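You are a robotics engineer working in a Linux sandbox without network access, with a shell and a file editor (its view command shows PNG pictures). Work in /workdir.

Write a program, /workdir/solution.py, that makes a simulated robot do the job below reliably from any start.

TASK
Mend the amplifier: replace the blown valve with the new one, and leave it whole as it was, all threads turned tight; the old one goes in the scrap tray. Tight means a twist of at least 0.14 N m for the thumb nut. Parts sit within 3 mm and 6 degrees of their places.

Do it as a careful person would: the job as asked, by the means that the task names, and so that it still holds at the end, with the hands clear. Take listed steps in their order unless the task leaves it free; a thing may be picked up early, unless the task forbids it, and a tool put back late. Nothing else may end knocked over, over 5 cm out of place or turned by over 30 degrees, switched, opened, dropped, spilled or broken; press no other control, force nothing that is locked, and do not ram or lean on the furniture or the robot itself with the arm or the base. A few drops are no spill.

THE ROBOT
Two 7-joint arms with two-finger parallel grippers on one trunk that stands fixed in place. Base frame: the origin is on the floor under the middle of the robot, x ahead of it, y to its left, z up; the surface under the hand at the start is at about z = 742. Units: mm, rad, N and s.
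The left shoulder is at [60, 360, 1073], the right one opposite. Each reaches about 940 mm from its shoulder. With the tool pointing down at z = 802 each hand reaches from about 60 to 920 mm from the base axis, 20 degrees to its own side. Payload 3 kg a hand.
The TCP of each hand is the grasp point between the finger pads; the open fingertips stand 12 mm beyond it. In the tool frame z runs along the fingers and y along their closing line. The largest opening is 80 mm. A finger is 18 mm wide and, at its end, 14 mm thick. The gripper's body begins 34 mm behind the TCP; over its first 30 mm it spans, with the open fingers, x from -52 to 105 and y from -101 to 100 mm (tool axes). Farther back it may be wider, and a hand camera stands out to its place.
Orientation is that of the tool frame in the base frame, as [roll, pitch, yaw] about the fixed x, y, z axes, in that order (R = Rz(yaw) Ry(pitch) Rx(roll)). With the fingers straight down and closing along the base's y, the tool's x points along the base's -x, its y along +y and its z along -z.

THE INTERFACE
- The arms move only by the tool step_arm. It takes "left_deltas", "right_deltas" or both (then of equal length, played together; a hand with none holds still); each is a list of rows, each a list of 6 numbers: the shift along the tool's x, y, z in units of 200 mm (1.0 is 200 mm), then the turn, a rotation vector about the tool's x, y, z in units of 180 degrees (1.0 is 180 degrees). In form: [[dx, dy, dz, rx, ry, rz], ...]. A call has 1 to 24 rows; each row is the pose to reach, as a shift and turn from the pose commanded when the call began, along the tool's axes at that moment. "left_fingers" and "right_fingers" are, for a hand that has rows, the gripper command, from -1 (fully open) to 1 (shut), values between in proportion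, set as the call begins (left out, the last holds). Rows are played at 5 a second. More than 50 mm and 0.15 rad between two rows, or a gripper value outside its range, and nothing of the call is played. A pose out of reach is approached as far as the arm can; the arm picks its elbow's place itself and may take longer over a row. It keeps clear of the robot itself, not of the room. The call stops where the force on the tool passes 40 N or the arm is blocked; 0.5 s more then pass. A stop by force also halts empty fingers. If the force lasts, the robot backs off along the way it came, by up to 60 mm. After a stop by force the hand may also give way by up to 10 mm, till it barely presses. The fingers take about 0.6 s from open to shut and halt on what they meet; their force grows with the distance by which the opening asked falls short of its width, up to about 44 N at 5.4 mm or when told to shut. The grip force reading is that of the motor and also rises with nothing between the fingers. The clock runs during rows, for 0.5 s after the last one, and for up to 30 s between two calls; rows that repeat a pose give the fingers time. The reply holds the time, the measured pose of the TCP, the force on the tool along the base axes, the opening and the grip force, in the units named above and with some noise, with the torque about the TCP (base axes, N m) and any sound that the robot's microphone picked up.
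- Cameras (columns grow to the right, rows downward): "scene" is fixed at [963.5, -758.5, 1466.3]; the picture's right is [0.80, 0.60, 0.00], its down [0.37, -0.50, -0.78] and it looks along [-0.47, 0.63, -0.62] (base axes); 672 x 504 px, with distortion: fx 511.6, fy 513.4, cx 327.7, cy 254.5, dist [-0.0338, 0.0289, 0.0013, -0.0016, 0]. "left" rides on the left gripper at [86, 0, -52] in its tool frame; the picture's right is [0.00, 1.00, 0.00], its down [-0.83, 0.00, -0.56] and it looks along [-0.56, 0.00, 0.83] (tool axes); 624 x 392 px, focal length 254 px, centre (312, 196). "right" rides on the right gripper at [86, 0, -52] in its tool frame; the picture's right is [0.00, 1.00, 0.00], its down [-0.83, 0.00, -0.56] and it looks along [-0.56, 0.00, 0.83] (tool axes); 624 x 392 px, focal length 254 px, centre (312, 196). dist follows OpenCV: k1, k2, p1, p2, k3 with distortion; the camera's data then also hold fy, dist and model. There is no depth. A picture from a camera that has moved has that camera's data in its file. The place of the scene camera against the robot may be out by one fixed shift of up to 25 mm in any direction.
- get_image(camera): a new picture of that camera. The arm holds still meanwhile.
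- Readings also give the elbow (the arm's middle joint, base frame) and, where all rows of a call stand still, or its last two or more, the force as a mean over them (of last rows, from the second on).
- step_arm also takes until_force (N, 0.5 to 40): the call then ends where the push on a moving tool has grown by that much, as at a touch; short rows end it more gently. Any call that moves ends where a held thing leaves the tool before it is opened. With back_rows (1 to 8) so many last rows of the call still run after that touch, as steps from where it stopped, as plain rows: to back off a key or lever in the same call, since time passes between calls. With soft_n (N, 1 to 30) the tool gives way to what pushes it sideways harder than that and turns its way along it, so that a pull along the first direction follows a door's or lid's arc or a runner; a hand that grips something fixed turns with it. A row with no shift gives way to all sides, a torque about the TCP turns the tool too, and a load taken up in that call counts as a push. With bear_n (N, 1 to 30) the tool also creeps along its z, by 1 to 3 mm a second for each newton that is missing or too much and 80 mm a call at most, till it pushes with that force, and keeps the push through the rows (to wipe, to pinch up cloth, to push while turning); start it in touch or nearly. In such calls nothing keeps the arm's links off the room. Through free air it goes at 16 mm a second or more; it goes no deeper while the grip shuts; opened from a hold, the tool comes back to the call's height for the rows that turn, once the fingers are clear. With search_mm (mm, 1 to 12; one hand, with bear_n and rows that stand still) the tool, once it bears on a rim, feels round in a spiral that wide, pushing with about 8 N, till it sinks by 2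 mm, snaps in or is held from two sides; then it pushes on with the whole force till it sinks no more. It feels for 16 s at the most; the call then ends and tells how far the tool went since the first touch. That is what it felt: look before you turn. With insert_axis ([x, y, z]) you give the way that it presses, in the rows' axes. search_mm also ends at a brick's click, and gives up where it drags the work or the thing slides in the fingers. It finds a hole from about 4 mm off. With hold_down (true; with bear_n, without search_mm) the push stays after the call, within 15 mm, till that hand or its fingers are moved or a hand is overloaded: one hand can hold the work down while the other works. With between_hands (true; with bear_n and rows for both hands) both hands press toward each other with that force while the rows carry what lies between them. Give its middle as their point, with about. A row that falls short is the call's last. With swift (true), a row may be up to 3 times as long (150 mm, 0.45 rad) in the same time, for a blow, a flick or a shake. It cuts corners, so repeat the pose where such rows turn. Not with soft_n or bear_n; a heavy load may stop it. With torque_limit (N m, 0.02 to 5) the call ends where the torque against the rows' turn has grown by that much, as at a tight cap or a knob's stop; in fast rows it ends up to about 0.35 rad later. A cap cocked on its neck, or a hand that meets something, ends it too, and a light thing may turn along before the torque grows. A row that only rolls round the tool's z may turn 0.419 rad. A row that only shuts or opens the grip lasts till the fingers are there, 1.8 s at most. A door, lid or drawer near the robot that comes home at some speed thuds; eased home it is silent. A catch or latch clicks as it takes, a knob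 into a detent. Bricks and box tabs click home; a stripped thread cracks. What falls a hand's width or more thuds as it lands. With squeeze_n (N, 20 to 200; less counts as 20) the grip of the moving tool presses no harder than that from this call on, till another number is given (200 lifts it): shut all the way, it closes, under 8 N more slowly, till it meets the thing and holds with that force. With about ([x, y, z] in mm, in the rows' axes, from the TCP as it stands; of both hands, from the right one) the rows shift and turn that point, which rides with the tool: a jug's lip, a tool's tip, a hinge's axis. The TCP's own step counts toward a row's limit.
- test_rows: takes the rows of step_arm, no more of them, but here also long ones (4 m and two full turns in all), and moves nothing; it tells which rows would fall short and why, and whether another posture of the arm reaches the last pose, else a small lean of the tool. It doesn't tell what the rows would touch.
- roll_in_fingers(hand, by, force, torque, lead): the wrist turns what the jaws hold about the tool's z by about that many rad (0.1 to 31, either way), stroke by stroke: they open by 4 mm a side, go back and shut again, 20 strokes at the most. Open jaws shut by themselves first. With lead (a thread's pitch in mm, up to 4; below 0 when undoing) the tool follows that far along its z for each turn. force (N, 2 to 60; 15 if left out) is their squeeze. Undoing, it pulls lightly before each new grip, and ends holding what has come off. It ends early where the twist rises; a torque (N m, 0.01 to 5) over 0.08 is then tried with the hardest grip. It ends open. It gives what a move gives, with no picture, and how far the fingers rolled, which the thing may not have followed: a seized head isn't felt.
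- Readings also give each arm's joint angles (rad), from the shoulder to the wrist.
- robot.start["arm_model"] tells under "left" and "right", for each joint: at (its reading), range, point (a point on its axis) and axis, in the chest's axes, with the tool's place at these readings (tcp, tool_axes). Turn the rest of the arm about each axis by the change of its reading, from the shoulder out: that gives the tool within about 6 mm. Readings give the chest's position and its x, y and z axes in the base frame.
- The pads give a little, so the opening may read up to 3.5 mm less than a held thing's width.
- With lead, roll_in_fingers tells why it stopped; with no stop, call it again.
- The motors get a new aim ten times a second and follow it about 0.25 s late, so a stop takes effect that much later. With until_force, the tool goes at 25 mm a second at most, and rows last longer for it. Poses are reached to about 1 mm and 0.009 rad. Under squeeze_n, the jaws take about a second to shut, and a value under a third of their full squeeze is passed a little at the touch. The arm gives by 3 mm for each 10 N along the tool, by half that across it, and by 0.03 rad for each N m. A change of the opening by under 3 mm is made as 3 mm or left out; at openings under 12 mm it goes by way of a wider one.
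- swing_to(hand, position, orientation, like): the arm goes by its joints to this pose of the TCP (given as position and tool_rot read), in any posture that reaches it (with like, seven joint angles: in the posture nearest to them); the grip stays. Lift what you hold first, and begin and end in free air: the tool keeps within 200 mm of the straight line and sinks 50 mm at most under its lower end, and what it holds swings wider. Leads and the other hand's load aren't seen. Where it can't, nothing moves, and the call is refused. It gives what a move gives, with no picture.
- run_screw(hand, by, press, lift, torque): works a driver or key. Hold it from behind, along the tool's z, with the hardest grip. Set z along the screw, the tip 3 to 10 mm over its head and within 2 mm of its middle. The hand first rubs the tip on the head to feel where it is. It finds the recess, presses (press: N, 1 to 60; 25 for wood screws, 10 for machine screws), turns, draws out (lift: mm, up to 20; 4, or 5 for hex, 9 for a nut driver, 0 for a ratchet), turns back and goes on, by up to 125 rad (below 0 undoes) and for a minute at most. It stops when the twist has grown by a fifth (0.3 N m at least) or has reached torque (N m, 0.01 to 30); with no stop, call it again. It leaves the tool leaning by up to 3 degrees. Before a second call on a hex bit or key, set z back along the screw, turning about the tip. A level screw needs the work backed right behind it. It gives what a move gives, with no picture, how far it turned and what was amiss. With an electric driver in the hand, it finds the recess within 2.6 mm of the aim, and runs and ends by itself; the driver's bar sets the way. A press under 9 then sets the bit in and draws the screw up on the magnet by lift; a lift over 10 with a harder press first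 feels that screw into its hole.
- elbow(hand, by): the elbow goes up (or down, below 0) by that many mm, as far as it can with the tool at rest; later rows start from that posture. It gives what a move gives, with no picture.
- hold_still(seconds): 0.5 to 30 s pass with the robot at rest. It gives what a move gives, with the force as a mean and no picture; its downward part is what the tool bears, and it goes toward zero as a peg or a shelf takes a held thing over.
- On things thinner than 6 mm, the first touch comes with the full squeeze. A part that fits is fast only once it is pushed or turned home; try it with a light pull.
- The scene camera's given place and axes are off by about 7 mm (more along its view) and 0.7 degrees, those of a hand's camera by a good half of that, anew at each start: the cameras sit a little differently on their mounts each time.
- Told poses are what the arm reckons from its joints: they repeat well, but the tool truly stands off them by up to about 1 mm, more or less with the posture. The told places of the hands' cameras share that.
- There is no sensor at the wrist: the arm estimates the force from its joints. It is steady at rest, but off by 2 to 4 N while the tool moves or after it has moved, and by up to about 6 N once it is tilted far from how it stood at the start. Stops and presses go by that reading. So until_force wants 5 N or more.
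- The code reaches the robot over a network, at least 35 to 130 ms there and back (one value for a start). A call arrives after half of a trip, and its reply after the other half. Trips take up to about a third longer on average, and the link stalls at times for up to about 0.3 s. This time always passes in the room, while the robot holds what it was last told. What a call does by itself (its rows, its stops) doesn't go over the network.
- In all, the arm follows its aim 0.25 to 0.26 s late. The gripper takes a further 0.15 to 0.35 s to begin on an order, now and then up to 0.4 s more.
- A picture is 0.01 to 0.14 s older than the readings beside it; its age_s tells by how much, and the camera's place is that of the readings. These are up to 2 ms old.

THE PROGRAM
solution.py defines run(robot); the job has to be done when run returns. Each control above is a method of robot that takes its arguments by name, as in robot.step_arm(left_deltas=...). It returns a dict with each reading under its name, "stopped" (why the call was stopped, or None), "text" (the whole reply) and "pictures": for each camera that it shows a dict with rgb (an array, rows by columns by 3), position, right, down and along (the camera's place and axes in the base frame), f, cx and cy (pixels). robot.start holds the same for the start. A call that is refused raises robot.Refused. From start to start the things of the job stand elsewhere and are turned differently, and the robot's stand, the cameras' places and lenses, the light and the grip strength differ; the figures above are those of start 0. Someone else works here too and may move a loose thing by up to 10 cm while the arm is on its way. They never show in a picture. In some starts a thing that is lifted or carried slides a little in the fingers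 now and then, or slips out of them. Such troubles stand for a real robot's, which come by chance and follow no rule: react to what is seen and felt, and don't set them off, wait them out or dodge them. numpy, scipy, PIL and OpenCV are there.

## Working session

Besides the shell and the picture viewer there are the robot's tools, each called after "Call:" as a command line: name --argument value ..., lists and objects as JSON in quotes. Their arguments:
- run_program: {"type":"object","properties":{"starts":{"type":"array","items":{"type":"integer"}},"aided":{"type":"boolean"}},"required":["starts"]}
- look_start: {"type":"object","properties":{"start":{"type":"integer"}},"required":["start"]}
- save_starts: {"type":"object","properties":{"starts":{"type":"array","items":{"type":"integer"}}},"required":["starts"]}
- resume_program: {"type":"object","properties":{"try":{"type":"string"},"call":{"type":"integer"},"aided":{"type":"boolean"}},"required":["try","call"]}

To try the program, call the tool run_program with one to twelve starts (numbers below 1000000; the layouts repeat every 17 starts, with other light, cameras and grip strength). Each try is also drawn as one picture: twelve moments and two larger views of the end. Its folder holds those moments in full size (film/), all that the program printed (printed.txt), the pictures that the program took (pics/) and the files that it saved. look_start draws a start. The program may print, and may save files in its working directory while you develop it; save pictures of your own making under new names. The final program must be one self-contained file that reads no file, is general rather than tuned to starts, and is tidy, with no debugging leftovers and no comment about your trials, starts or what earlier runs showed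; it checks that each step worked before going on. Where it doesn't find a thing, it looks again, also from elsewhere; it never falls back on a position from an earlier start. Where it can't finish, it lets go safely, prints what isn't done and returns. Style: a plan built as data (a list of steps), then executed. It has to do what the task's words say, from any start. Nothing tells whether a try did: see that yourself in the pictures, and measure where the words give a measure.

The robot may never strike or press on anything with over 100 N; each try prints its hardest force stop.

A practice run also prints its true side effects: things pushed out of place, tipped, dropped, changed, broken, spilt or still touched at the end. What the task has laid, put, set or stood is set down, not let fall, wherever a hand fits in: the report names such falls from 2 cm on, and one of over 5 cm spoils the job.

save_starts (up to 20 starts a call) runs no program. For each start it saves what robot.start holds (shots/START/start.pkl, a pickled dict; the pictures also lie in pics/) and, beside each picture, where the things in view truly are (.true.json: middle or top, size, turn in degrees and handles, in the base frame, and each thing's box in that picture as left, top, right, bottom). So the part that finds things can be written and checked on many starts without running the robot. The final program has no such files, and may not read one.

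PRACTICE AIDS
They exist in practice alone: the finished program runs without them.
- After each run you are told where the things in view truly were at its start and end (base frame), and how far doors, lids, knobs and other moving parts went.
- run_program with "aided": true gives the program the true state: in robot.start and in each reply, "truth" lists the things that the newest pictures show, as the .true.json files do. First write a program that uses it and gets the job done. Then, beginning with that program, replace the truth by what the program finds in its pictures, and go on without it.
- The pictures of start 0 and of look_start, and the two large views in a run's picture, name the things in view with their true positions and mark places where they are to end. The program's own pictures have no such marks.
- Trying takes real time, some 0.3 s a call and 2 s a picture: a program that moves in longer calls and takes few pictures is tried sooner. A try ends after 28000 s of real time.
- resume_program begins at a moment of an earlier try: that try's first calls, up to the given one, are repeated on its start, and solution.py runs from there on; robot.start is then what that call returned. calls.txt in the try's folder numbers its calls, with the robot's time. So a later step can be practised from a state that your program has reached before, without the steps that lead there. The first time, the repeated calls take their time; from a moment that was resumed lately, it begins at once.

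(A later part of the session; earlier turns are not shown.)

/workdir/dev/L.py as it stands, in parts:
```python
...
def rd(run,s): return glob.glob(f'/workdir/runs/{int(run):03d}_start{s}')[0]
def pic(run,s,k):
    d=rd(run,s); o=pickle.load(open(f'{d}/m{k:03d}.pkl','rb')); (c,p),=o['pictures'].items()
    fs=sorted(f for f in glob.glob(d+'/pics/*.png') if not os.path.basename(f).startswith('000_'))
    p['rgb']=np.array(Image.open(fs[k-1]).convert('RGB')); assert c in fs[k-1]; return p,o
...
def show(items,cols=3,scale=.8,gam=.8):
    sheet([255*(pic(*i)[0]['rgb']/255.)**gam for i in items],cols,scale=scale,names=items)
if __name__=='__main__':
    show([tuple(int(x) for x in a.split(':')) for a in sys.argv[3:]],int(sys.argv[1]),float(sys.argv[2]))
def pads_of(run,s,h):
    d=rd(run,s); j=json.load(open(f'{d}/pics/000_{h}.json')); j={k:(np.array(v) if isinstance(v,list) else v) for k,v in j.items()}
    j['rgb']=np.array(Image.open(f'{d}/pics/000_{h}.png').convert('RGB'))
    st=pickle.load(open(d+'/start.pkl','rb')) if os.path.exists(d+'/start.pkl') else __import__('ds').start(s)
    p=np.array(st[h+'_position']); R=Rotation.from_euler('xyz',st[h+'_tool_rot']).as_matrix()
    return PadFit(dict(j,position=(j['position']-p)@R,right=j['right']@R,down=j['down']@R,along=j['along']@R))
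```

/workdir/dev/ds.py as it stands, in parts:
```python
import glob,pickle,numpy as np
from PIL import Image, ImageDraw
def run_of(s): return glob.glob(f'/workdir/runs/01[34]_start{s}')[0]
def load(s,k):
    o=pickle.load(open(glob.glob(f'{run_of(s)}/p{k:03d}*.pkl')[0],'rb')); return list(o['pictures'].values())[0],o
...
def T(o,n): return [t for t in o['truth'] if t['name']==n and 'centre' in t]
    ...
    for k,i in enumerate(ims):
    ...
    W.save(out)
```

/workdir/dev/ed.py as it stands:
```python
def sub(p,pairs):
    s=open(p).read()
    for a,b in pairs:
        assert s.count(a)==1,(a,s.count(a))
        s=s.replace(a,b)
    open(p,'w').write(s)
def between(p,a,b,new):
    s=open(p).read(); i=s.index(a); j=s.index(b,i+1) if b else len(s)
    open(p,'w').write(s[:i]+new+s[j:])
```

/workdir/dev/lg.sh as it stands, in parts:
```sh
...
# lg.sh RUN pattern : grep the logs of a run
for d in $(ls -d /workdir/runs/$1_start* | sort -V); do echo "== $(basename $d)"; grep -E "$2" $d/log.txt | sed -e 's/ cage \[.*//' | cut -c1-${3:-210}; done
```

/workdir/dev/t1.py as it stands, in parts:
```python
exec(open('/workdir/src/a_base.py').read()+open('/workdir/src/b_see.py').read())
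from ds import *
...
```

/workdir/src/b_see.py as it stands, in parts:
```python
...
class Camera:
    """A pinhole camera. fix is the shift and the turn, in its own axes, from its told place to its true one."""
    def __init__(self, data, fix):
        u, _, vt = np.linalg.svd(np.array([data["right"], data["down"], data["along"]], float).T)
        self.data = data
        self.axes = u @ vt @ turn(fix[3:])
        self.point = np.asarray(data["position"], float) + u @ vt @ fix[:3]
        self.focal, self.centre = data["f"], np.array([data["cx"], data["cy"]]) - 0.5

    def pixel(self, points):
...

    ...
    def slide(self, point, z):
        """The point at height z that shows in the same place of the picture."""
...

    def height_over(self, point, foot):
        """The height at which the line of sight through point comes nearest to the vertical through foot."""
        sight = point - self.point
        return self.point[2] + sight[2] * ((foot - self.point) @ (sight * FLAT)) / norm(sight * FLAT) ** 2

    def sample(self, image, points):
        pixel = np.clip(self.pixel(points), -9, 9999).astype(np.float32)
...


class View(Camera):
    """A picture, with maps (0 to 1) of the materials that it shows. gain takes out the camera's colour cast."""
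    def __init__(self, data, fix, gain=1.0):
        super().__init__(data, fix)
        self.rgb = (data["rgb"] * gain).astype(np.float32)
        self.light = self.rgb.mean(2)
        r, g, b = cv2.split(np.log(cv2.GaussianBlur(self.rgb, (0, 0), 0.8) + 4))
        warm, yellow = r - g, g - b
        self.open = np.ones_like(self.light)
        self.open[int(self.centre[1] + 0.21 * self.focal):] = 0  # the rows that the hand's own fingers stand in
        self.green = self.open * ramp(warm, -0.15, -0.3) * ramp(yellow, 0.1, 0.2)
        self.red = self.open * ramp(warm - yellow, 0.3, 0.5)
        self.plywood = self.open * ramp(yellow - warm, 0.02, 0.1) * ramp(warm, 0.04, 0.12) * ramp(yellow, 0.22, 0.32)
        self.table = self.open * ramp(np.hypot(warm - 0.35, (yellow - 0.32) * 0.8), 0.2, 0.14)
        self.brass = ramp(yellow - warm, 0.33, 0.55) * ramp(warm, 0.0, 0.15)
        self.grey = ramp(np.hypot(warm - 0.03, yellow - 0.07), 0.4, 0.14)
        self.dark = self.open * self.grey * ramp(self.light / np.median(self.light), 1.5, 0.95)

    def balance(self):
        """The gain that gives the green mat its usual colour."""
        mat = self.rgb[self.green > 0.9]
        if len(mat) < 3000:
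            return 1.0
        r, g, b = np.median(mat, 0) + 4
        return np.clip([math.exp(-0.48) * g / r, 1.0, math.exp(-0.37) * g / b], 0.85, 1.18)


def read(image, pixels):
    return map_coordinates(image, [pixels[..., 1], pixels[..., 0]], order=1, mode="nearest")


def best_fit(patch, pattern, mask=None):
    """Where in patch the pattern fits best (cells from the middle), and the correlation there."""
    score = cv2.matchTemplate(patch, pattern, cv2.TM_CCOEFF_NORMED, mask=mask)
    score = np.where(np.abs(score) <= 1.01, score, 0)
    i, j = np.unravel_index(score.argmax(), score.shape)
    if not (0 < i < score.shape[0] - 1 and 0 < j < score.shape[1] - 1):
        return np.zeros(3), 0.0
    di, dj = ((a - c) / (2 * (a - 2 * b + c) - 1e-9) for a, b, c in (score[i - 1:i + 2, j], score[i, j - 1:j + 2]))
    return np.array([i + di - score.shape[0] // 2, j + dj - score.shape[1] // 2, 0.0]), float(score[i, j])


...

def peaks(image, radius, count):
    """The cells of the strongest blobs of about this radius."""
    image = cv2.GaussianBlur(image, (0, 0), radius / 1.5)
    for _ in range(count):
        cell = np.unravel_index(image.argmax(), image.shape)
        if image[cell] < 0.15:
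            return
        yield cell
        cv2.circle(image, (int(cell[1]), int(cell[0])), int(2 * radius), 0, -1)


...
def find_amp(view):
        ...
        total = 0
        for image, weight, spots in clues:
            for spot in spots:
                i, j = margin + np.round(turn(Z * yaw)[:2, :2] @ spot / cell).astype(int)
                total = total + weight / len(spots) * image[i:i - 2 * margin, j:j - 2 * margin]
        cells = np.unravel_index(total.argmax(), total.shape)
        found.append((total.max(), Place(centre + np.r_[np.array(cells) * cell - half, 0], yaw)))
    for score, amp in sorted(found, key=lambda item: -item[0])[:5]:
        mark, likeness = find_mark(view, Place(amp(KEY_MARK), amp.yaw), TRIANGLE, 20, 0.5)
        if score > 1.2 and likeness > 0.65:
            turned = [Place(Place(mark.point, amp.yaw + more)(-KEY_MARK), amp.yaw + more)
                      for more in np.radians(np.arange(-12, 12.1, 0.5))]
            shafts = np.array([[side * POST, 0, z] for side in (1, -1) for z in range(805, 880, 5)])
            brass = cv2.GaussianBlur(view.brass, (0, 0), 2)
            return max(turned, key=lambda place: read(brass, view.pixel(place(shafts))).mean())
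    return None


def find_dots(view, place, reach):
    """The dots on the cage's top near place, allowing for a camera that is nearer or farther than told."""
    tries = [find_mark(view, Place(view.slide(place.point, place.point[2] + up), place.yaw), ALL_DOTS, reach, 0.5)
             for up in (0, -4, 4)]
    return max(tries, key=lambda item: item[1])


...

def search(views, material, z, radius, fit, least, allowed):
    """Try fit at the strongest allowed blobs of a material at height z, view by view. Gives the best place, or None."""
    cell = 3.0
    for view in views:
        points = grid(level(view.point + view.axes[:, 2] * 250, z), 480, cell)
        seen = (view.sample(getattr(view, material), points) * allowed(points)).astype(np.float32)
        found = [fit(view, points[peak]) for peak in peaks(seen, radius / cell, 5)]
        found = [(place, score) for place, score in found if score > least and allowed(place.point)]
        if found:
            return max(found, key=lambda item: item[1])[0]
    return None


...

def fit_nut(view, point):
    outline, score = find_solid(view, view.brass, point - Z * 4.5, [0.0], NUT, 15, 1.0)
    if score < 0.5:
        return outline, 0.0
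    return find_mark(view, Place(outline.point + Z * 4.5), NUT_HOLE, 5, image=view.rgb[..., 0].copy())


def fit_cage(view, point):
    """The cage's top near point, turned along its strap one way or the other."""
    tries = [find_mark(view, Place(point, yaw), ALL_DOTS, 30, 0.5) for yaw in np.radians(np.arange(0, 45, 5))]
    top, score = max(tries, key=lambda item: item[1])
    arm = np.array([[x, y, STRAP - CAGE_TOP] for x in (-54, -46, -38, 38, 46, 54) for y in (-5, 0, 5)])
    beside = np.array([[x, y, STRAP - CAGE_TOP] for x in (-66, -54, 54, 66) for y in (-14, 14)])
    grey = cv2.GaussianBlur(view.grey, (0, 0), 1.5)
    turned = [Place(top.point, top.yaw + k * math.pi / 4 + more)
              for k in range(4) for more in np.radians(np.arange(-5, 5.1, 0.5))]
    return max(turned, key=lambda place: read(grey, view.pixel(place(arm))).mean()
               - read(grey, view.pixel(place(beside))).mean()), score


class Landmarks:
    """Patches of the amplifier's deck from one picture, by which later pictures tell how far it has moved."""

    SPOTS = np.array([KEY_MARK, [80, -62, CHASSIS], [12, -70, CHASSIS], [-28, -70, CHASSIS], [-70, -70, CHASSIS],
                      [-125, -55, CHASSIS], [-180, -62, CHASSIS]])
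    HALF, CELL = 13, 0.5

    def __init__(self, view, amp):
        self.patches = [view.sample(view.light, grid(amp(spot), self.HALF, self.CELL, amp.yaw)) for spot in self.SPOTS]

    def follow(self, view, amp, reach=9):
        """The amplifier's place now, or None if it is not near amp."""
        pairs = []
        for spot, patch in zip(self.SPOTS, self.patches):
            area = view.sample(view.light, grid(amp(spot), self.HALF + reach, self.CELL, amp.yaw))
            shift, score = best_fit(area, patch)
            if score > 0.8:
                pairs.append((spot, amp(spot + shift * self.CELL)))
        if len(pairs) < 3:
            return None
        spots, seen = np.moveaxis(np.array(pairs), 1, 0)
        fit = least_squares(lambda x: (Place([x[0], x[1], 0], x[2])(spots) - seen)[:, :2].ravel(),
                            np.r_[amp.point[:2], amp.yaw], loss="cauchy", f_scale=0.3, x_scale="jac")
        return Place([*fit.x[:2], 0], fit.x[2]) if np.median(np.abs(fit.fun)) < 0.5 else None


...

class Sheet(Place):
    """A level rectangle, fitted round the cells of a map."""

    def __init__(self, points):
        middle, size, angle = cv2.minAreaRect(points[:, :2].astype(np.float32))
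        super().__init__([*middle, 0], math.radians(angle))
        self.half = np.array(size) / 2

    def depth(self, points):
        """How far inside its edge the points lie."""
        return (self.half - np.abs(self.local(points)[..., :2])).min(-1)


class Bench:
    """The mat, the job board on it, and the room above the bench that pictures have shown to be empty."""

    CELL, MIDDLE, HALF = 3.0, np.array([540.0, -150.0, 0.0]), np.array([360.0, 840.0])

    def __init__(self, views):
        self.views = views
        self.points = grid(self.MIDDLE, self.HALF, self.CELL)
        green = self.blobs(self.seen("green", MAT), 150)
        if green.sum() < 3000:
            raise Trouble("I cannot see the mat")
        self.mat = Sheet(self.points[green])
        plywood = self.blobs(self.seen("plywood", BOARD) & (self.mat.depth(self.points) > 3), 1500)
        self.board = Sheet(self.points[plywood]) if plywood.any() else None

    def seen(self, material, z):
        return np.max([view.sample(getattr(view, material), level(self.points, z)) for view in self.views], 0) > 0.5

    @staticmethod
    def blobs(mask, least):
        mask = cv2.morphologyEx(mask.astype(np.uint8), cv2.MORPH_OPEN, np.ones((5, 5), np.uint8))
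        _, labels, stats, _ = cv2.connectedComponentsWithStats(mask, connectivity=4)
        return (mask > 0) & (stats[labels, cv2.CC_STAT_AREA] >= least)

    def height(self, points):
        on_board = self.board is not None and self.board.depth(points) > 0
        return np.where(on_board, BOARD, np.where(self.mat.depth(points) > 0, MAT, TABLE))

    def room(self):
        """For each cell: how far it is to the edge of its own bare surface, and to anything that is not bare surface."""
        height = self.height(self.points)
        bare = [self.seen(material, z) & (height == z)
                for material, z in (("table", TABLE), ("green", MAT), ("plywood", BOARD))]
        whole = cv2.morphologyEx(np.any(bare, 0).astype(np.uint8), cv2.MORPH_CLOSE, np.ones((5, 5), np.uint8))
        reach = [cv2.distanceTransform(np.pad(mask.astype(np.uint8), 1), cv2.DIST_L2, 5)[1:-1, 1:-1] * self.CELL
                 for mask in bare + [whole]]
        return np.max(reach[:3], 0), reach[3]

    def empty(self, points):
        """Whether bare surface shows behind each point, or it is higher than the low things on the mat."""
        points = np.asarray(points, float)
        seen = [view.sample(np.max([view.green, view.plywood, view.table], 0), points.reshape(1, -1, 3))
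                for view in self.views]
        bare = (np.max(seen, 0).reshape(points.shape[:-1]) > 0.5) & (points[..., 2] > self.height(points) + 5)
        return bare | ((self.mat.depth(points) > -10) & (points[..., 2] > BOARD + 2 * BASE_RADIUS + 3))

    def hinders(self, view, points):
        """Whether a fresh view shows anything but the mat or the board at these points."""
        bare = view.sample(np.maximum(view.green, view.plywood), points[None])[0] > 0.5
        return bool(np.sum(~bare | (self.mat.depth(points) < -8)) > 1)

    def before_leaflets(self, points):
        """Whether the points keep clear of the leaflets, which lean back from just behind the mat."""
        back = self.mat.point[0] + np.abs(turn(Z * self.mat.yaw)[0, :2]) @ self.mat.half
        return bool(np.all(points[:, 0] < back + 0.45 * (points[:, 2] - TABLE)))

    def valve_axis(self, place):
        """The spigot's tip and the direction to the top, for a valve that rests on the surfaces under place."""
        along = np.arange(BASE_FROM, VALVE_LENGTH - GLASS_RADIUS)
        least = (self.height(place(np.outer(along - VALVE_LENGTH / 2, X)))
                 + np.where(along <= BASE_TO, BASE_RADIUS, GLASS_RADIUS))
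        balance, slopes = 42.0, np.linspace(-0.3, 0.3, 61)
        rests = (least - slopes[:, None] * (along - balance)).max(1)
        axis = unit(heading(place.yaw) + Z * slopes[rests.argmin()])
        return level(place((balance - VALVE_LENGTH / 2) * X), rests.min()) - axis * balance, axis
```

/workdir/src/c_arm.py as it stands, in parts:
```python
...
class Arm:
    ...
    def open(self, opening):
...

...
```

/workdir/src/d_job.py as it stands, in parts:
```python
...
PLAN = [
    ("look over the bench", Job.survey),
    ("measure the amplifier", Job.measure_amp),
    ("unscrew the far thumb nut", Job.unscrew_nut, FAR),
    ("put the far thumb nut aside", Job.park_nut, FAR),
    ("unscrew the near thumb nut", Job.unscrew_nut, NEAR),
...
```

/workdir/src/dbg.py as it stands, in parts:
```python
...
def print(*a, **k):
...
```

Call:
run_program --starts '[8,19]' --aided true

```text
start 8: the program ran to its end; ended at 252 s after 163 calls; force stops 0; side effects: none; picture: runs/021_start8/film.png
truly, at the start (base frame, mm): valve amplifier middle [779.0, 173.0, 817.0], turned -63.0 degrees; valve cage middle [809.0, 130.0, 856.0], turned -63.0 degrees; new valve middle [489.0, -305.0, 765.0], turned -145.0 degrees; thumb nut middle [781.0, 185.0, 893.0], turned -63.0 degrees; thumb nut middle [838.0, 75.0, 893.0], turned -63.0 degrees; blown valve middle [809.0, 130.0, 842.0], turned -63.0 degrees; scrap tray top [574.0, -144.0, 751.0], turned -95.0 degrees; leaflet middle [799.0, -280.0, 873.0], turned -90.0 degrees; finger guard middle [566.0, 328.0, 755.0], turned -90.0 degrees; guard rest middle [567.0, 330.0, 747.0], turned -90.0 degrees; scrap tray middle [575.0, -144.0, 759.0], turned -95.0 degrees; pickup ring middle [447.0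, 321.0, 744.0], turned -90.0 degrees; tailpiece middle [457.0, 255.0, 747.0], turned -90.0 degrees; pickup ring middle [447.0, 397.0, 744.0], turned -90.0 degrees; plywood job board middle [433.0, -284.0, 754.0], turned -93.0 degrees; orange duster middle [520.0, 82.0, 762.0], its own corners [[569.0, 114.0, 741.0], [595.0, 42.0, 743.0], [475.0, 112.0, 771.0], [455.0, 155.0, 741.0]], 20% lying open
truly, at the end (base frame, mm): valve amplifier middle [779.0, 173.0, 817.0], turned -63.0 degrees; valve cage middle [809.0, 130.0, 856.0], turned -63.0 degrees; new valve middle [489.0, -305.0, 765.0], turned -145.0 degrees; thumb nut middle [781.0, 185.0, 893.0], turned -99.0 degrees; thumb nut middle [837.0, 75.0, 893.0], turned -63.0 degrees; blown valve middle [809.0, 130.0, 842.0], turned -63.0 degrees; scrap tray top [574.0, -144.0, 751.0], turned -95.0 degrees; finger guard middle [566.0, 328.0, 755.0], turned -90.0 degrees; guard rest middle [567.0, 330.0, 747.0], turned -90.0 degrees; orange duster middle [520.0, 82.0, 762.0], its own corners [[569.0, 114.0, 741.0], [595.0, 42.0, 743.0], [475.0, 112.0, 771.0], [455.0, 155.0, 741.0]], 20% lying open; plywood job board middle [433.0, -284.0, 754.0], turned -93.0 degrees; maple caddy middle [435.0, -658.0, 753.0], turned -90.0 degrees; tailpiece middle [457.0, 255.0, 747.0], turned -90.0 degrees; pickup ring middle [447.0, 321.0, 744.0], turned -90.0 degrees
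orig -63.0 | undo tw -0.02 ff 38.4 18.0 | 
['fingers rolled: 1.414', 'stopped: the twist at the wrist rose to the torque asked for']
builtin -74.0 | lean24 tw 0.14 ff 38.6 -98.0 | lean24 tw 0.05 ff 39.1 -98.0 | lean24 tw 0.01 ff 38.7 -98.0 | lean24 tw 0.15 ff 38.3 -99.0 | 
vert tw -0.12 ff 39.0 -99.0 | vert tw -0.15 ff 38.5 -99.0 | 
undo tw -0.03 ff 39.4 -47.0 | 
lean16 tw 0.16 ff 39.4 -96.0 | lean16 tw 0.14 ff 38.9 -97.0 | lean16 tw -0.19 ff 39.6 -97.0 | lean16 tw -0.03 ff 38.6 -98.0 | 
vert tw -0.01 ff 38.5 -98.0 | vert tw 0.01 ff 38.6 -98.0 | 
undo tw -0.01 ff 38.8 -47.0 | 
lean8 tw 0.21 ff 39.3 -96.0 | lean8 tw 0.26 ff 38.1 -97.0 | lean8 tw 0.28 ff 39.0 -98.0 | lean8 tw 0.25 ff 38.6 -99.0 | 
vert tw 0.07 ff 39.1 -99.0 | vert tw -0.05 ff 39.2 -99.0 |

start 19: the program ran to its end; ended at 255 s after 168 calls; force stops 0; side effects: none; picture: runs/021_start19/film.png
truly, at the start (base frame, mm): valve amplifier middle [754.0, 33.0, 817.0], turned -125.0 degrees; valve cage middle [730.0, -13.0, 856.0], turned -125.0 degrees; new valve middle [419.0, -395.0, 765.0], turned -30.0 degrees; thumb nut middle [765.0, 38.0, 893.0], turned -125.0 degrees; thumb nut middle [695.0, -64.0, 893.0], turned -125.0 degrees; blown valve middle [730.0, -13.0, 842.0], turned -125.0 degrees; scrap tray top [575.0, -537.0, 752.0], turned -9.0 degrees; plywood job board middle [455.0, -475.0, 754.0], turned -91.0 degrees; finger guard middle [566.0, 128.0, 755.0], turned -90.0 degrees; polish bottle middle [370.0, -180.0, 792.0], turned -90.0 degrees; scrap tray middle [576.0, -537.0, 760.0], turned -9.0 degrees; guard rest middle [567.0, 130.0, 747.0], turned -90.0 degrees; leaflet middle [799.0, -480.0, 873.0], turned -90.0 degrees; orange duster middle [520.0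, -118.0, 762.0], its own corners [[569.0, -86.0, 741.0], [595.0, -158.0, 743.0], [475.0, -88.0, 771.0], [455.0, -45.0, 741.0]], 20% lying open; fret oil bottle middle [301.0, -180.0, 783.0], turned -90.0 degrees; pick tin middle [378.0, -105.0, 770.0], turned -90.0 degrees
truly, at the end (base frame, mm): valve amplifier middle [753.0, 33.0, 817.0], turned -125.0 degrees; valve cage middle [730.0, -13.0, 856.0], turned -125.0 degrees; new valve middle [419.0, -395.0, 765.0], turned -30.0 degrees; thumb nut middle [765.0, 38.0, 893.0], turned -125.0 degrees; thumb nut middle [694.0, -64.0, 893.0], turned 148.0 degrees; blown valve middle [730.0, -13.0, 842.0], turned -125.0 degrees; scrap tray top [575.0, -537.0, 752.0], turned -9.0 degrees; orange duster middle [520.0, -118.0, 762.0], its own corners [[569.0, -86.0, 741.0], [595.0, -158.0, 743.0], [475.0, -88.0, 771.0], [455.0, -45.0, 741.0]], 20% lying open; finger guard middle [566.0, 128.0, 755.0], turned -90.0 degrees; guard rest middle [567.0, 130.0, 747.0], turned -90.0 degrees; plywood job board middle [455.0, -475.0, 754.0], turned -91.0 degrees; tailpiece middle [457.0, 55.0, 747.0], turned -90.0 degrees; pick tin middle [378.0, -105.0, 770.0], turned -90.0 degrees; pickup ring middle [447.0, 121.0, 744.0], turned -90.0 degrees; scrap tray middle [576.0, -537.0, 760.0], turned -9.0 degrees; polish bottle middle [370.0, -180.0, 792.0], turned -90.0 degrees
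orig -125.0 | undo tw 0.02 ff 41.1 -45.0 | 
['fingers rolled: 1.414', 'stopped: the twist at the wrist rose to the torque asked for']
builtin -137.0 | lean24 tw -0.15 ff 41.2 174.0 | lean24 tw 0.39 ff 40.9 158.0 | lean24 tw 0.18 ff 41.2 153.0 | lean24 tw 0.30 ff 41.2 148.0 | 
vert tw 0.40 ff 40.4 148.0 | vert tw 0.30 ff 40.9 148.0 | 
undo tw -0.27 ff 41.6 148.0 | 
lean16 tw 0.20 ff 40.8 148.0 | lean16 tw 0.17 ff 41.0 148.0 | lean16 tw 0.24 ff 40.9 148.0 | lean16 tw 0.31 ff 41.2 148.0 | 
vert tw 0.40 ff 41.2 148.0 | vert tw 0.32 ff 40.4 148.0 | 
undo tw -0.28 ff 40.6 149.0 | 
lean8 tw -0.06 ff 40.7 148.0 | lean8 tw 0.07 ff 41.2 148.0 | lean8 tw 0.01 ff 41.2 148.0 | lean8 tw 0.00 ff 40.9 148.0 | 
vert tw 0.45 ff 40.5 148.0 | vert tw 0.32 ff 40.6 148.0 |
```

```bash
cd /workdir && cp -r src src_v1
cat > src/a_base.py <<'E'
"""Replace the blown valve of the amplifier and put the amplifier together again.

Units are mm, rad, N and s in the robot's base frame. The steps of the job are listed in PLAN at the end of the file.
"""
import itertools
import math
import re
from collections import namedtuple

import cv2
import numpy as np
from scipy.ndimage import map_coordinates
from scipy.optimize import least_squares
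from scipy.spatial.transform import Rotation

X, Y, Z = np.eye(3)
FLAT = np.array([1.0, 1.0, 0.0])
UPRIGHT, LYING, UPSIDE_DOWN = 0.0, math.pi / 2, math.pi

# Heights of the working surfaces, and one that clears the other things on the bench.
TABLE, MAT, BOARD, TALLEST = 740.0, 742.0, 750.0, 855.0

# The amplifier. Its frame lies under the socket, with x along the cage's strap and the front towards -y.
DECK, SEATED, STRAP, NUT_TOP, CAGE_TOP = 795.5, 797.0, 887.0, 900.0, 904.0
POST = 62.0
KEY_MARK = np.array([0.0, -32.8, DECK])

# The loose parts. Places on a valve are measured along it from the tip of its spigot.
NUT_HEIGHT, NUT_WIDTH, CAGE_HEIGHT, CAGE_WIDTH, VALVE_LENGTH = 13.0, 22.0, 96.0, 46.0, 89.0
BASE_RADIUS, GLASS_RADIUS, BASE_FROM, BASE_TO = 16.0, 14.5, 14.0, 34.0

# Things to keep clear of, as blocks: the middle of the top, and half the length and the width.
CHASSIS_BLOCK = [-52, 0, DECK], [140, 70]
AMP_BLOCKS = [([0, -77, 780], [88, 8]), ([-99, -41, 849], [12, 12]), ([-95, 42, 846], [11, 11]),
              ([-152, 0, 858], [34, 62]), ([POST, 0, 894], [6, 6]), ([-POST, 0, 894], [6, 6])]
VALVE_BLOCKS = [([0, 0, SEATED + VALVE_LENGTH], [16, 16])]
CAGE_BLOCKS = [([0, 0, 0], [23, 23]), ([0, 0, NUT_TOP - CAGE_TOP], [73, 11])]
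TRAY_BLOCKS = [([0, 0, 12], [60, 43])]


class Trouble(Exception):
    """A step did not work out, and has to be taken again."""


# ---------------------------------------------------------------------------------------------------- geometry

def turn(vector):
    return Rotation.from_rotvec(vector).as_matrix()


def turn_of(matrix):
    return Rotation.from_matrix(matrix).as_rotvec()


def norm(vector):
    return np.linalg.norm(vector, axis=-1)


def unit(vector):
    return np.asarray(vector, float) / max(np.linalg.norm(vector), 1e-9)


def wrap(angle):
    return (angle + math.pi) % math.tau - math.pi


def heading(angle):
    return np.array([math.cos(angle), math.sin(angle), 0.0])


def bearing(vector):
    return math.atan2(vector[1], vector[0])


def level(point, z):
    return np.asarray(point, float) * FLAT + Z * z


def down(yaw, lean=0.0):
    """Tool axes with the fingers down and the camera looking towards yaw. A lean takes the wrist back from there."""
    return turn(Z * yaw) @ turn(-Y * lean) @ np.diag([-1.0, 1.0, -1.0])


def grid(centre, half, cell, yaw=0.0):
    """Level points round a centre; the first index runs along yaw."""
    a, b = (np.arange(-round(h / cell), round(h / cell) + 1) * cell for h in np.broadcast_to(half, 2))
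    return centre + a[:, None, None] * heading(yaw) + b[None, :, None] * heading(yaw + math.pi / 2)


def ramp(value, zero, one):
    return np.clip((value - zero) / (one - zero), 0, 1).astype(np.float32)


class Place:
    """Where a thing is, how it is turned about the vertical, and how far its top is tilted that way."""

    def __init__(self, point, yaw=0.0, tilt=UPRIGHT):
        self.point, self.yaw, self.tilt = np.asarray(point, float), float(yaw), tilt
        self.axes = np.array([heading(yaw), heading(yaw + math.pi / 2), Z])

    def __call__(self, local):
        return self.point + np.asarray(local, float) @ self.axes

    def local(self, point):
        return (np.asarray(point, float) - self.point) @ self.axes.T

    def apart(self, points):
        return norm((points - self.point) * FLAT)

    def blocks(self, blocks):
        return [Block(self(top), self.yaw, half) for top, half in blocks]


class Block(Place):
    """A box that reaches from its top down to the bench."""

    def __init__(self, top, yaw, half):
        super().__init__(top, yaw)
        self.half = np.asarray(half, float)

    def depth(self, points):
        """How far inside its sides the points lie."""
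        return (self.half - np.abs(self.local(points)[..., :2])).min(-1)

    def corners(self, margin, foot):
        x, y = self.half + margin
        return self(list(itertools.product((-x, x), (-y, y), (margin, foot - self.point[2]))))
E
cd dev && python - <<'E'
from ed import *
p='/workdir/src/b_see.py'
sub(p,[
("""        self.brass = ramp(""","""        self.bare = np.max([self.green, self.plywood, self.table], 0)
        self.brass = ramp("""),
("""        self.grey = ramp(np.hypot(warm - 0.03, yellow - 0.07), 0.4, 0.14)
        self.dark = self.open * self.grey * ramp(self.light / np.median(self.light), 1.5, 0.95)
""","""        self.grey = ramp(np.hypot(warm - 0.03, yellow - 0.07), 0.4, 0.14)
        self.steel = self.open * self.grey
        self.dark = self.steel * ramp(self.light / np.median(self.light), 1.5, 0.95)

    def shows(self, material, points):
        points = np.asarray(points, float)
        return self.sample(getattr(self, material), points.reshape(len(points), -1, 3)).reshape(points.shape[:-1])

    def blank(self, material, corners):
        \"\"\"Wipe the body with these corners out of a material's map.\"\"\"
        if np.all((corners - self.point) @ self.axes[:, 2] > 10):
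            cv2.fillConvexPoly(getattr(self, material), cv2.convexHull(self.pixel(corners).astype(np.int32)), 0)
"""),
("""    def height_over(self, point, foot):
        \"\"\"The height at which the line of sight through point comes nearest to the vertical through foot.\"\"\"
        sight = point - self.point
        return self.point[2] + sight[2] * ((foot - self.point) @ (sight * FLAT)) / norm(sight * FLAT) ** 2

""",""),
])
between(p,'def best_fit(','def peaks(','''def likeness(patch, pattern, mask=None):
    score = cv2.matchTemplate(patch, pattern, cv2.TM_CCOEFF_NORMED, mask=mask)
    return np.where(np.abs(score) <= 1.01, score, 0)


def summit(score):
    """Where a map is highest, in cells from its middle, and its value there."""
    i, j = np.unravel_index(score.argmax(), score.shape)
    if not (0 < i < score.shape[0] - 1 and 0 < j < score.shape[1] - 1):
        return np.zeros(3), 0.0
    di, dj = ((a - c) / (2 * (a - 2 * b + c) - 1e-9) for a, b, c in (score[i - 1:i + 2, j], score[i, j - 1:j + 2]))
    return np.array([i + di - score.shape[0] // 2, j + dj - score.shape[1] // 2, 0.0]), float(score[i, j])


def best(fits):
    """The pair (place, score) with the highest score."""
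    return max(fits, key=lambda fit: fit[1])


def find_mark(view, place, mark, reach, cell=0.25, image=None):
    """Look round place for a mark (radius, drawing) on a level face. Gives its place and the correlation."""
    radius, drawing = mark
    x, y, _ = np.moveaxis(grid(0, radius, cell), -1, 0)
    blur = 0.7 * norm(place.point - view.point) / view.focal / cell
    pattern = cv2.GaussianBlur(drawing(x, y).astype(np.float32), (0, 0), blur)
    patch = view.sample(view.light if image is None else image,
                        grid(place.point, round(radius / cell) * cell + reach, cell, place.yaw))
    shift, score = summit(likeness(patch, pattern, (np.hypot(x, y) <= radius).astype(np.float32)))
    return Place(place(shift * cell), place.yaw), score


DOTS = np.array([0 * X] + [13.0 * heading(math.pi / 8 + k * math.pi / 4) for k in range(8)])
ONE_DOT = 4.5, lambda x, y: np.hypot(x, y) > 2.25
ALL_DOTS = 19.0, lambda x, y: sum(np.hypot(x - a, y - b) < 2.25 for a, b, _ in DOTS) == 0
NEAR_DOTS = 13.0, lambda x, y: ALL_DOTS[1](x - 6, y)
STRAP_HOLE = 7.0, lambda x, y: np.abs(np.hypot(x, y) - 4.5) < 0.5
NUT_HOLE = 8.0, lambda x, y: np.hypot(x, y) > 3.0
TRIANGLE = 11.0, lambda x, y: (y > -3.67) & (np.abs(x) < (7.33 - y) / 2)


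def nut_shape(x, y, z):
    return (np.abs(z) < NUT_HEIGHT / 2) & (np.hypot(x, y) < np.where(z > -2.5, 11, 7.5))


def valve_shape(x, y, z, dome=0.8):
    along, out = z + VALVE_LENGTH / 2, np.hypot(x, y)
    glass = np.hypot(np.maximum(along - (VALVE_LENGTH - GLASS_RADIUS), 0), out) < GLASS_RADIUS
    return np.max([0.6 * ((along > 2) & (along <= BASE_FROM) & (out < 9)),
                   1.0 * ((along > BASE_FROM) & (along <= BASE_TO) & (out < BASE_RADIUS)),
                   0.3 * ((along > BASE_TO) & glass),
                   0.9 * ((along > 39) & (along < 70) & (out < 8)),
                   dome * ((along > 73) & glass)], 0)


def cage_shape(x, y, z):
    under, inside = CAGE_HEIGHT / 2 - z, (np.abs(z) < CAGE_HEIGHT / 2) & (np.hypot(x, y) < CAGE_WIDTH / 2)
    strap = (np.abs(under - 19) < 4.5) & (np.abs(x) < 10) & (np.abs(y) < 73)
    return np.maximum(inside * np.where(under < 22, 1.0, 0.5), strap)


def tray_shape(x, y, z):
    return np.hypot(np.maximum(np.abs(x) - 50, 0), np.maximum(np.abs(y) - 32.5, 0)) < 10


# A loose thing: the material map that shows it, its half sizes, its density in that map, and the ways that it can
# rest, each a tilt with the range of turns that look different.
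Look = namedtuple("Look", "name material half shape stances")
NUT = Look("thumb nut", "brass", (11, 11, 6.5), nut_shape, [(UPRIGHT, 0), (UPSIDE_DOWN, 0), (LYING, 360)])
NEW_VALVE = Look("new valve", "dark", (16, 16, 44.5), valve_shape, [(LYING, 360)])
OLD_VALVE = NEW_VALVE._replace(name="blown valve", shape=lambda x, y, z: valve_shape(x, y, z, 0.0))
CAGE = Look("cage", "steel", (23, 73, 48), cage_shape, [(UPRIGHT, 180), (LYING, 360)])
TRAY = Look("scrap tray", "red", (60, 42.5, 12), tray_shape, [(UPRIGHT, 180)])


def half_sizes(part, tilt):
    return np.array(part.half[::-1] if tilt == LYING else part.half)


def find_solid(views, part, place, reach, cell):
    """Shift place, by up to reach, to where the part's outline fits the views best. Also gives the correlation."""
    half, scores = half_sizes(part, place.tilt), []
    for view in views:
        slant = place.local(view.point)
        slant = slant / slant[2]
        size = np.round((half[:2] + np.abs(slant[:2]) * half[2] + 6) / cell) * cell
        layers = grid(0, size, cell) + slant * half[2] * np.linspace(-0.98, 0.98, 13)[:, None, None, None]
        pattern = part.shape(*np.moveaxis(layers @ turn(Y * place.tilt), -1, 0)).max(0).astype(np.float32)
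        patch = view.shows(part.material, grid(place.point, size + round(reach / cell) * cell, cell, place.yaw))
        scores.append(likeness(patch, cv2.GaussianBlur(pattern, (0, 0), 1.0)))
    shift, score = summit(np.mean(scores, 0))
    return Place(place(shift * cell), place.yaw, place.tilt), score


def fit_part(views, part, point, floor, raised=(0.0,)):
    """The part's middle and stance near point, resting on floor or so much over it. Also gives the correlation."""
    cell, fits = min(part.half[0] / 8, 2.0), []
    for (tilt, spread), up in itertools.product(part.stances, raised):
        middle = level(point, floor + up + half_sizes(part, tilt)[2])
        rough, _ = best(find_solid(views, part, Place(middle, yaw, tilt), 15 * cell, cell)
                        for yaw in np.radians(range(0, spread + 1, 12)))
        place, score = best(find_solid(views, part, Place(rough.point, rough.yaw + more, tilt), 3 * cell, cell / 2)
                            for more in np.radians(range(-10, 11, 2) if spread else [0]))
        fits.append((place, score - 0.002 * up))
    return best(fits)


''')
s=open(p).read().replace('CHASSIS','DECK'); open(p,'w').write(s)
sub(p,[("""        mark, likeness = find_mark(view, Place(amp(KEY_MARK), amp.yaw), TRIANGLE, 20, 0.5)
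        if score > 1.2 and likeness > 0.65:""","""        mark, match = find_mark(view, Place(amp(KEY_MARK), amp.yaw), TRIANGLE, 20, 0.5)
        if score > 1.2 and match > 0.65:"""),
("""    tries = [find_mark(view, Place(view.slide(place.point, place.point[2] + up), place.yaw), ALL_DOTS, reach, 0.5)
             for up in (0, -4, 4)]
    return max(tries, key=lambda item: item[1])
""","""    return best(find_mark(view, Place(view.slide(place.point, place.point[2] + up), place.yaw), ALL_DOTS, reach, 0.5)
                for up in (0, -4, 4))
"""),
("shift, score = best_fit(area, patch)","shift, score = summit(likeness(area, patch))"),
])
between(p,'def search(','def fit_cage(','''def fit_nut(view, point):
    """The top of an upright nut near point. On one that is upside down, the hole stands out further from the rim."""
    outline, score = find_solid([view], NUT, Place(point - Z * NUT_HEIGHT / 2), 15, 1.0)
    top = Place(outline(Z * NUT_HEIGHT / 2))
    hole, match = find_mark(view, top, NUT_HOLE, 5, image=view.rgb[..., 0].copy())
    beyond = view.slide(top.point + Z * 4, top.point[2]) - top.point
    hole.beyond = (hole.point - top.point) @ beyond / (beyond @ beyond)
    return hole, match if score > 0.5 and hole.beyond < 0.55 else 0.0


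''')
sub(p,[("""    tries = [find_mark(view, Place(point, yaw), ALL_DOTS, 30, 0.5) for yaw in np.radians(np.arange(0, 45, 5))]
    top, score = max(tries, key=lambda item: item[1])
""","""    top, score = best(find_mark(view, Place(point, yaw), ALL_DOTS, 30, 0.5) for yaw in np.radians(range(0, 45, 5)))
"""),
("""class Landmarks:""",'''def fit_held_cage(view, top):
    """The top of the cage in the fingers, from its nearer dots and the hole in its strap; top if they do not show."""
    image = np.log(cv2.GaussianBlur(view.light, (0, 0), 0.8) + 10)
    edges = np.sqrt(np.hypot(*np.gradient(image)))
    hole, hole_score = find_mark(view, Place(top([-POST, 0, STRAP - CAGE_TOP]), top.yaw), STRAP_HOLE, 7, image=edges)
    dots, dots_score = find_mark(view, Place(top(-6 * X), top.yaw), NEAR_DOTS, 18, 0.5)
    top.scores = hole_score, dots_score
    if hole_score < 0.4 or dots_score < 0.6:
        return top
    pairs = [[view.slide(mark.point, mark.point[2] + up) for mark in (hole, dots)] for up in np.arange(-12, 12, 0.1)]
    hole, dots = min(pairs, key=lambda pair: abs(norm((pair[1] - pair[0]) * FLAT) - (POST - 6)))
    seen = Place(dots + 6 * unit((dots - hole) * FLAT), bearing(dots - hole))
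    seen.scores = top.scores
    return seen


class Landmarks:'''),
])
between(p,'class Sheet(',None,'''class Bench:
    """The mat, the job board on it, the leaflets behind it, and the bare surfaces that the first pictures show."""

    CELL, MIDDLE, HALF = 3.0, np.array([540.0, -150.0, 0.0]), np.array([360.0, 840.0])

    def __init__(self, views, chassis):
        self.views = views
        self.points = grid(self.MIDDLE, self.HALF, self.CELL)
        self.mat = self.sheet(self.seen("green", level(self.points, MAT)), 150, MAT)
        if self.mat is None or self.mat.half.min() < 100:
            raise Trouble("I cannot see the mat")
        plywood = self.seen("plywood", level(self.points, BOARD)) & (self.mat.depth(self.points) > 3)
        self.board = self.sheet(plywood, 1500, BOARD)
        self.back = self.mat.corners(0, TABLE)[:, 0].reshape(4, 2)[:, 0]
        self.back = np.sort(self.back)[2:].mean()
        ys, beside = np.arange(-900.0, 900.0, 5.0), chassis.corners(0, TABLE)[:, 1]
        hidden = ys[~self.seen("table", [[self.back + 30, y, TABLE] for y in ys])]
        self.gap = (min(hidden[hidden < beside.min() - 5].max(initial=-900) + 15, beside.min()),
                    max(hidden[hidden > beside.max() + 5].min(initial=900) - 15, beside.max()))

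    def seen(self, material, points, views=None):
        return np.max([view.shows(material, points) for view in views or self.views], 0) > 0.5

    def sheet(self, mask, least, z):
        """The rectangle round the blobs of mask that have at least so many cells; or None."""
        mask = cv2.morphologyEx(mask.astype(np.uint8), cv2.MORPH_OPEN, np.ones((5, 5), np.uint8))
        _, labels, stats, _ = cv2.connectedComponentsWithStats(mask, connectivity=4)
        points = self.points[(mask > 0) & (stats[labels, cv2.CC_STAT_AREA] >= least)]
        if len(points) == 0:
            return None
        middle, size, angle = cv2.minAreaRect(points[:, :2].astype(np.float32))
        return Block([*middle, z], math.radians(angle), np.array(size) / 2)

    def height(self, points):
        on_board = self.board is not None and self.board.depth(points) > 0
        return np.where(on_board, BOARD, np.where(self.mat.depth(points) > 0, MAT, TABLE))

    def room(self):
        """For each cell: how far it is to the edge of its own bare surface, and to anything that is not bare."""
        height = self.height(self.points)
        bare = [self.seen(material, level(self.points, z)) & (height == z)
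                for material, z in (("table", TABLE), ("green", MAT), ("plywood", BOARD))]
        whole = cv2.morphologyEx(np.any(bare, 0).astype(np.uint8), cv2.MORPH_CLOSE, np.ones((5, 5), np.uint8))
        reach = [cv2.distanceTransform(np.pad(mask.astype(np.uint8), 1), cv2.DIST_L2, 5)[1:-1, 1:-1] * self.CELL
                 for mask in bare + [whole]]
        return np.max(reach[:3], 0), reach[3]

    def empty(self, points, views):
        """Whether bare surface shows behind each point, or it is higher than the things that may stand there."""
        highest = np.where(self.mat.depth(points) > -10, BOARD + 2 * BASE_RADIUS + 3, TALLEST)
        return self.seen("bare", points, views) | (points[..., 2] > highest)

    def before_leaflets(self, points):
        """Whether each point keeps clear of the leaflets, which lean back from just behind the mat."""
        x, y, z = np.moveaxis(points, -1, 0)
        return (x < self.back + 0.45 * (z - TABLE)) | ((self.gap[0] < y) & (y < self.gap[1])) | (z > 1020)
''')
sub(p,[("""        self.back = self.mat.corners(0, TABLE)[:, 0].reshape(4, 2)[:, 0]
        self.back = np.sort(self.back)[2:].mean()
""","""        self.back = self.mat.corners(0, TABLE)[:, 0].max()
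""")])
E
cat > t4.py <<'E'
import glob,pickle,json,sys,os,re
for f in ('a_base','b_see'): exec(open(f'/workdir/src/{f}.py').read())
src=open('L.py').read(); exec(src[src.index('from ds'):src.index("if __name__")]); exec(src[src.index('def pads_of'):])
import time
# held cage
for run,s in [(19,0),(19,3),(19,9),(19,12),(19,13),(19,16),(19,19),(19,8)]:
    log=open(rd(run,s)+'/log.txt').read(); a=log.index('9 put the cage back'); b=log.index('10 start the near')
    ks=sorted({int(k)+1 for k in re.findall(r'p(\d+)\] lower',log[a:b])})[:7]
    h=re.search(r'arm (\w+)',log).group(1); fix=pads_of(run,s,h).fix
    for k in ks:
        p,o=pic(run,s,k); v=View(p,fix); t=T(o,'valve cage')[0]
        A=Camera(p,np.zeros(6)).axes; ax=-(A[:,1]*.83+A[:,2]*.56); yaw=bearing(-ax); tcp=np.array(p['position'])+heading(yaw)*86-Z*52
        r=fit_held_cage(v,Place(tcp+Z*11,yaw))
        print(s,k,np.round(r.scores,2),'seen-truth',r.point-np.array(t['centre'])-Z*48,round(math.degrees(wrap(2*(r.yaw-math.radians(t['yaw'])))/2),1),'inhand',Place(tcp+Z*11,yaw).local(r.point),round(math.degrees(wrap(r.yaw-yaw)),2),t['centre'],t['tilt'])
E
python t4.py
```

```text
Traceback (most recent call last):
  File "/workdir/dev/t4.py", line 9, in <module>
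    h=re.search(r'arm (\w+)',log).group(1); fix=pads_of(run,s,h).fix
      ^^^^^^^^^^^^^^^^^^^^^^^^^^^^^^^^^
AttributeError: 'NoneType' object has no attribute 'group'
```

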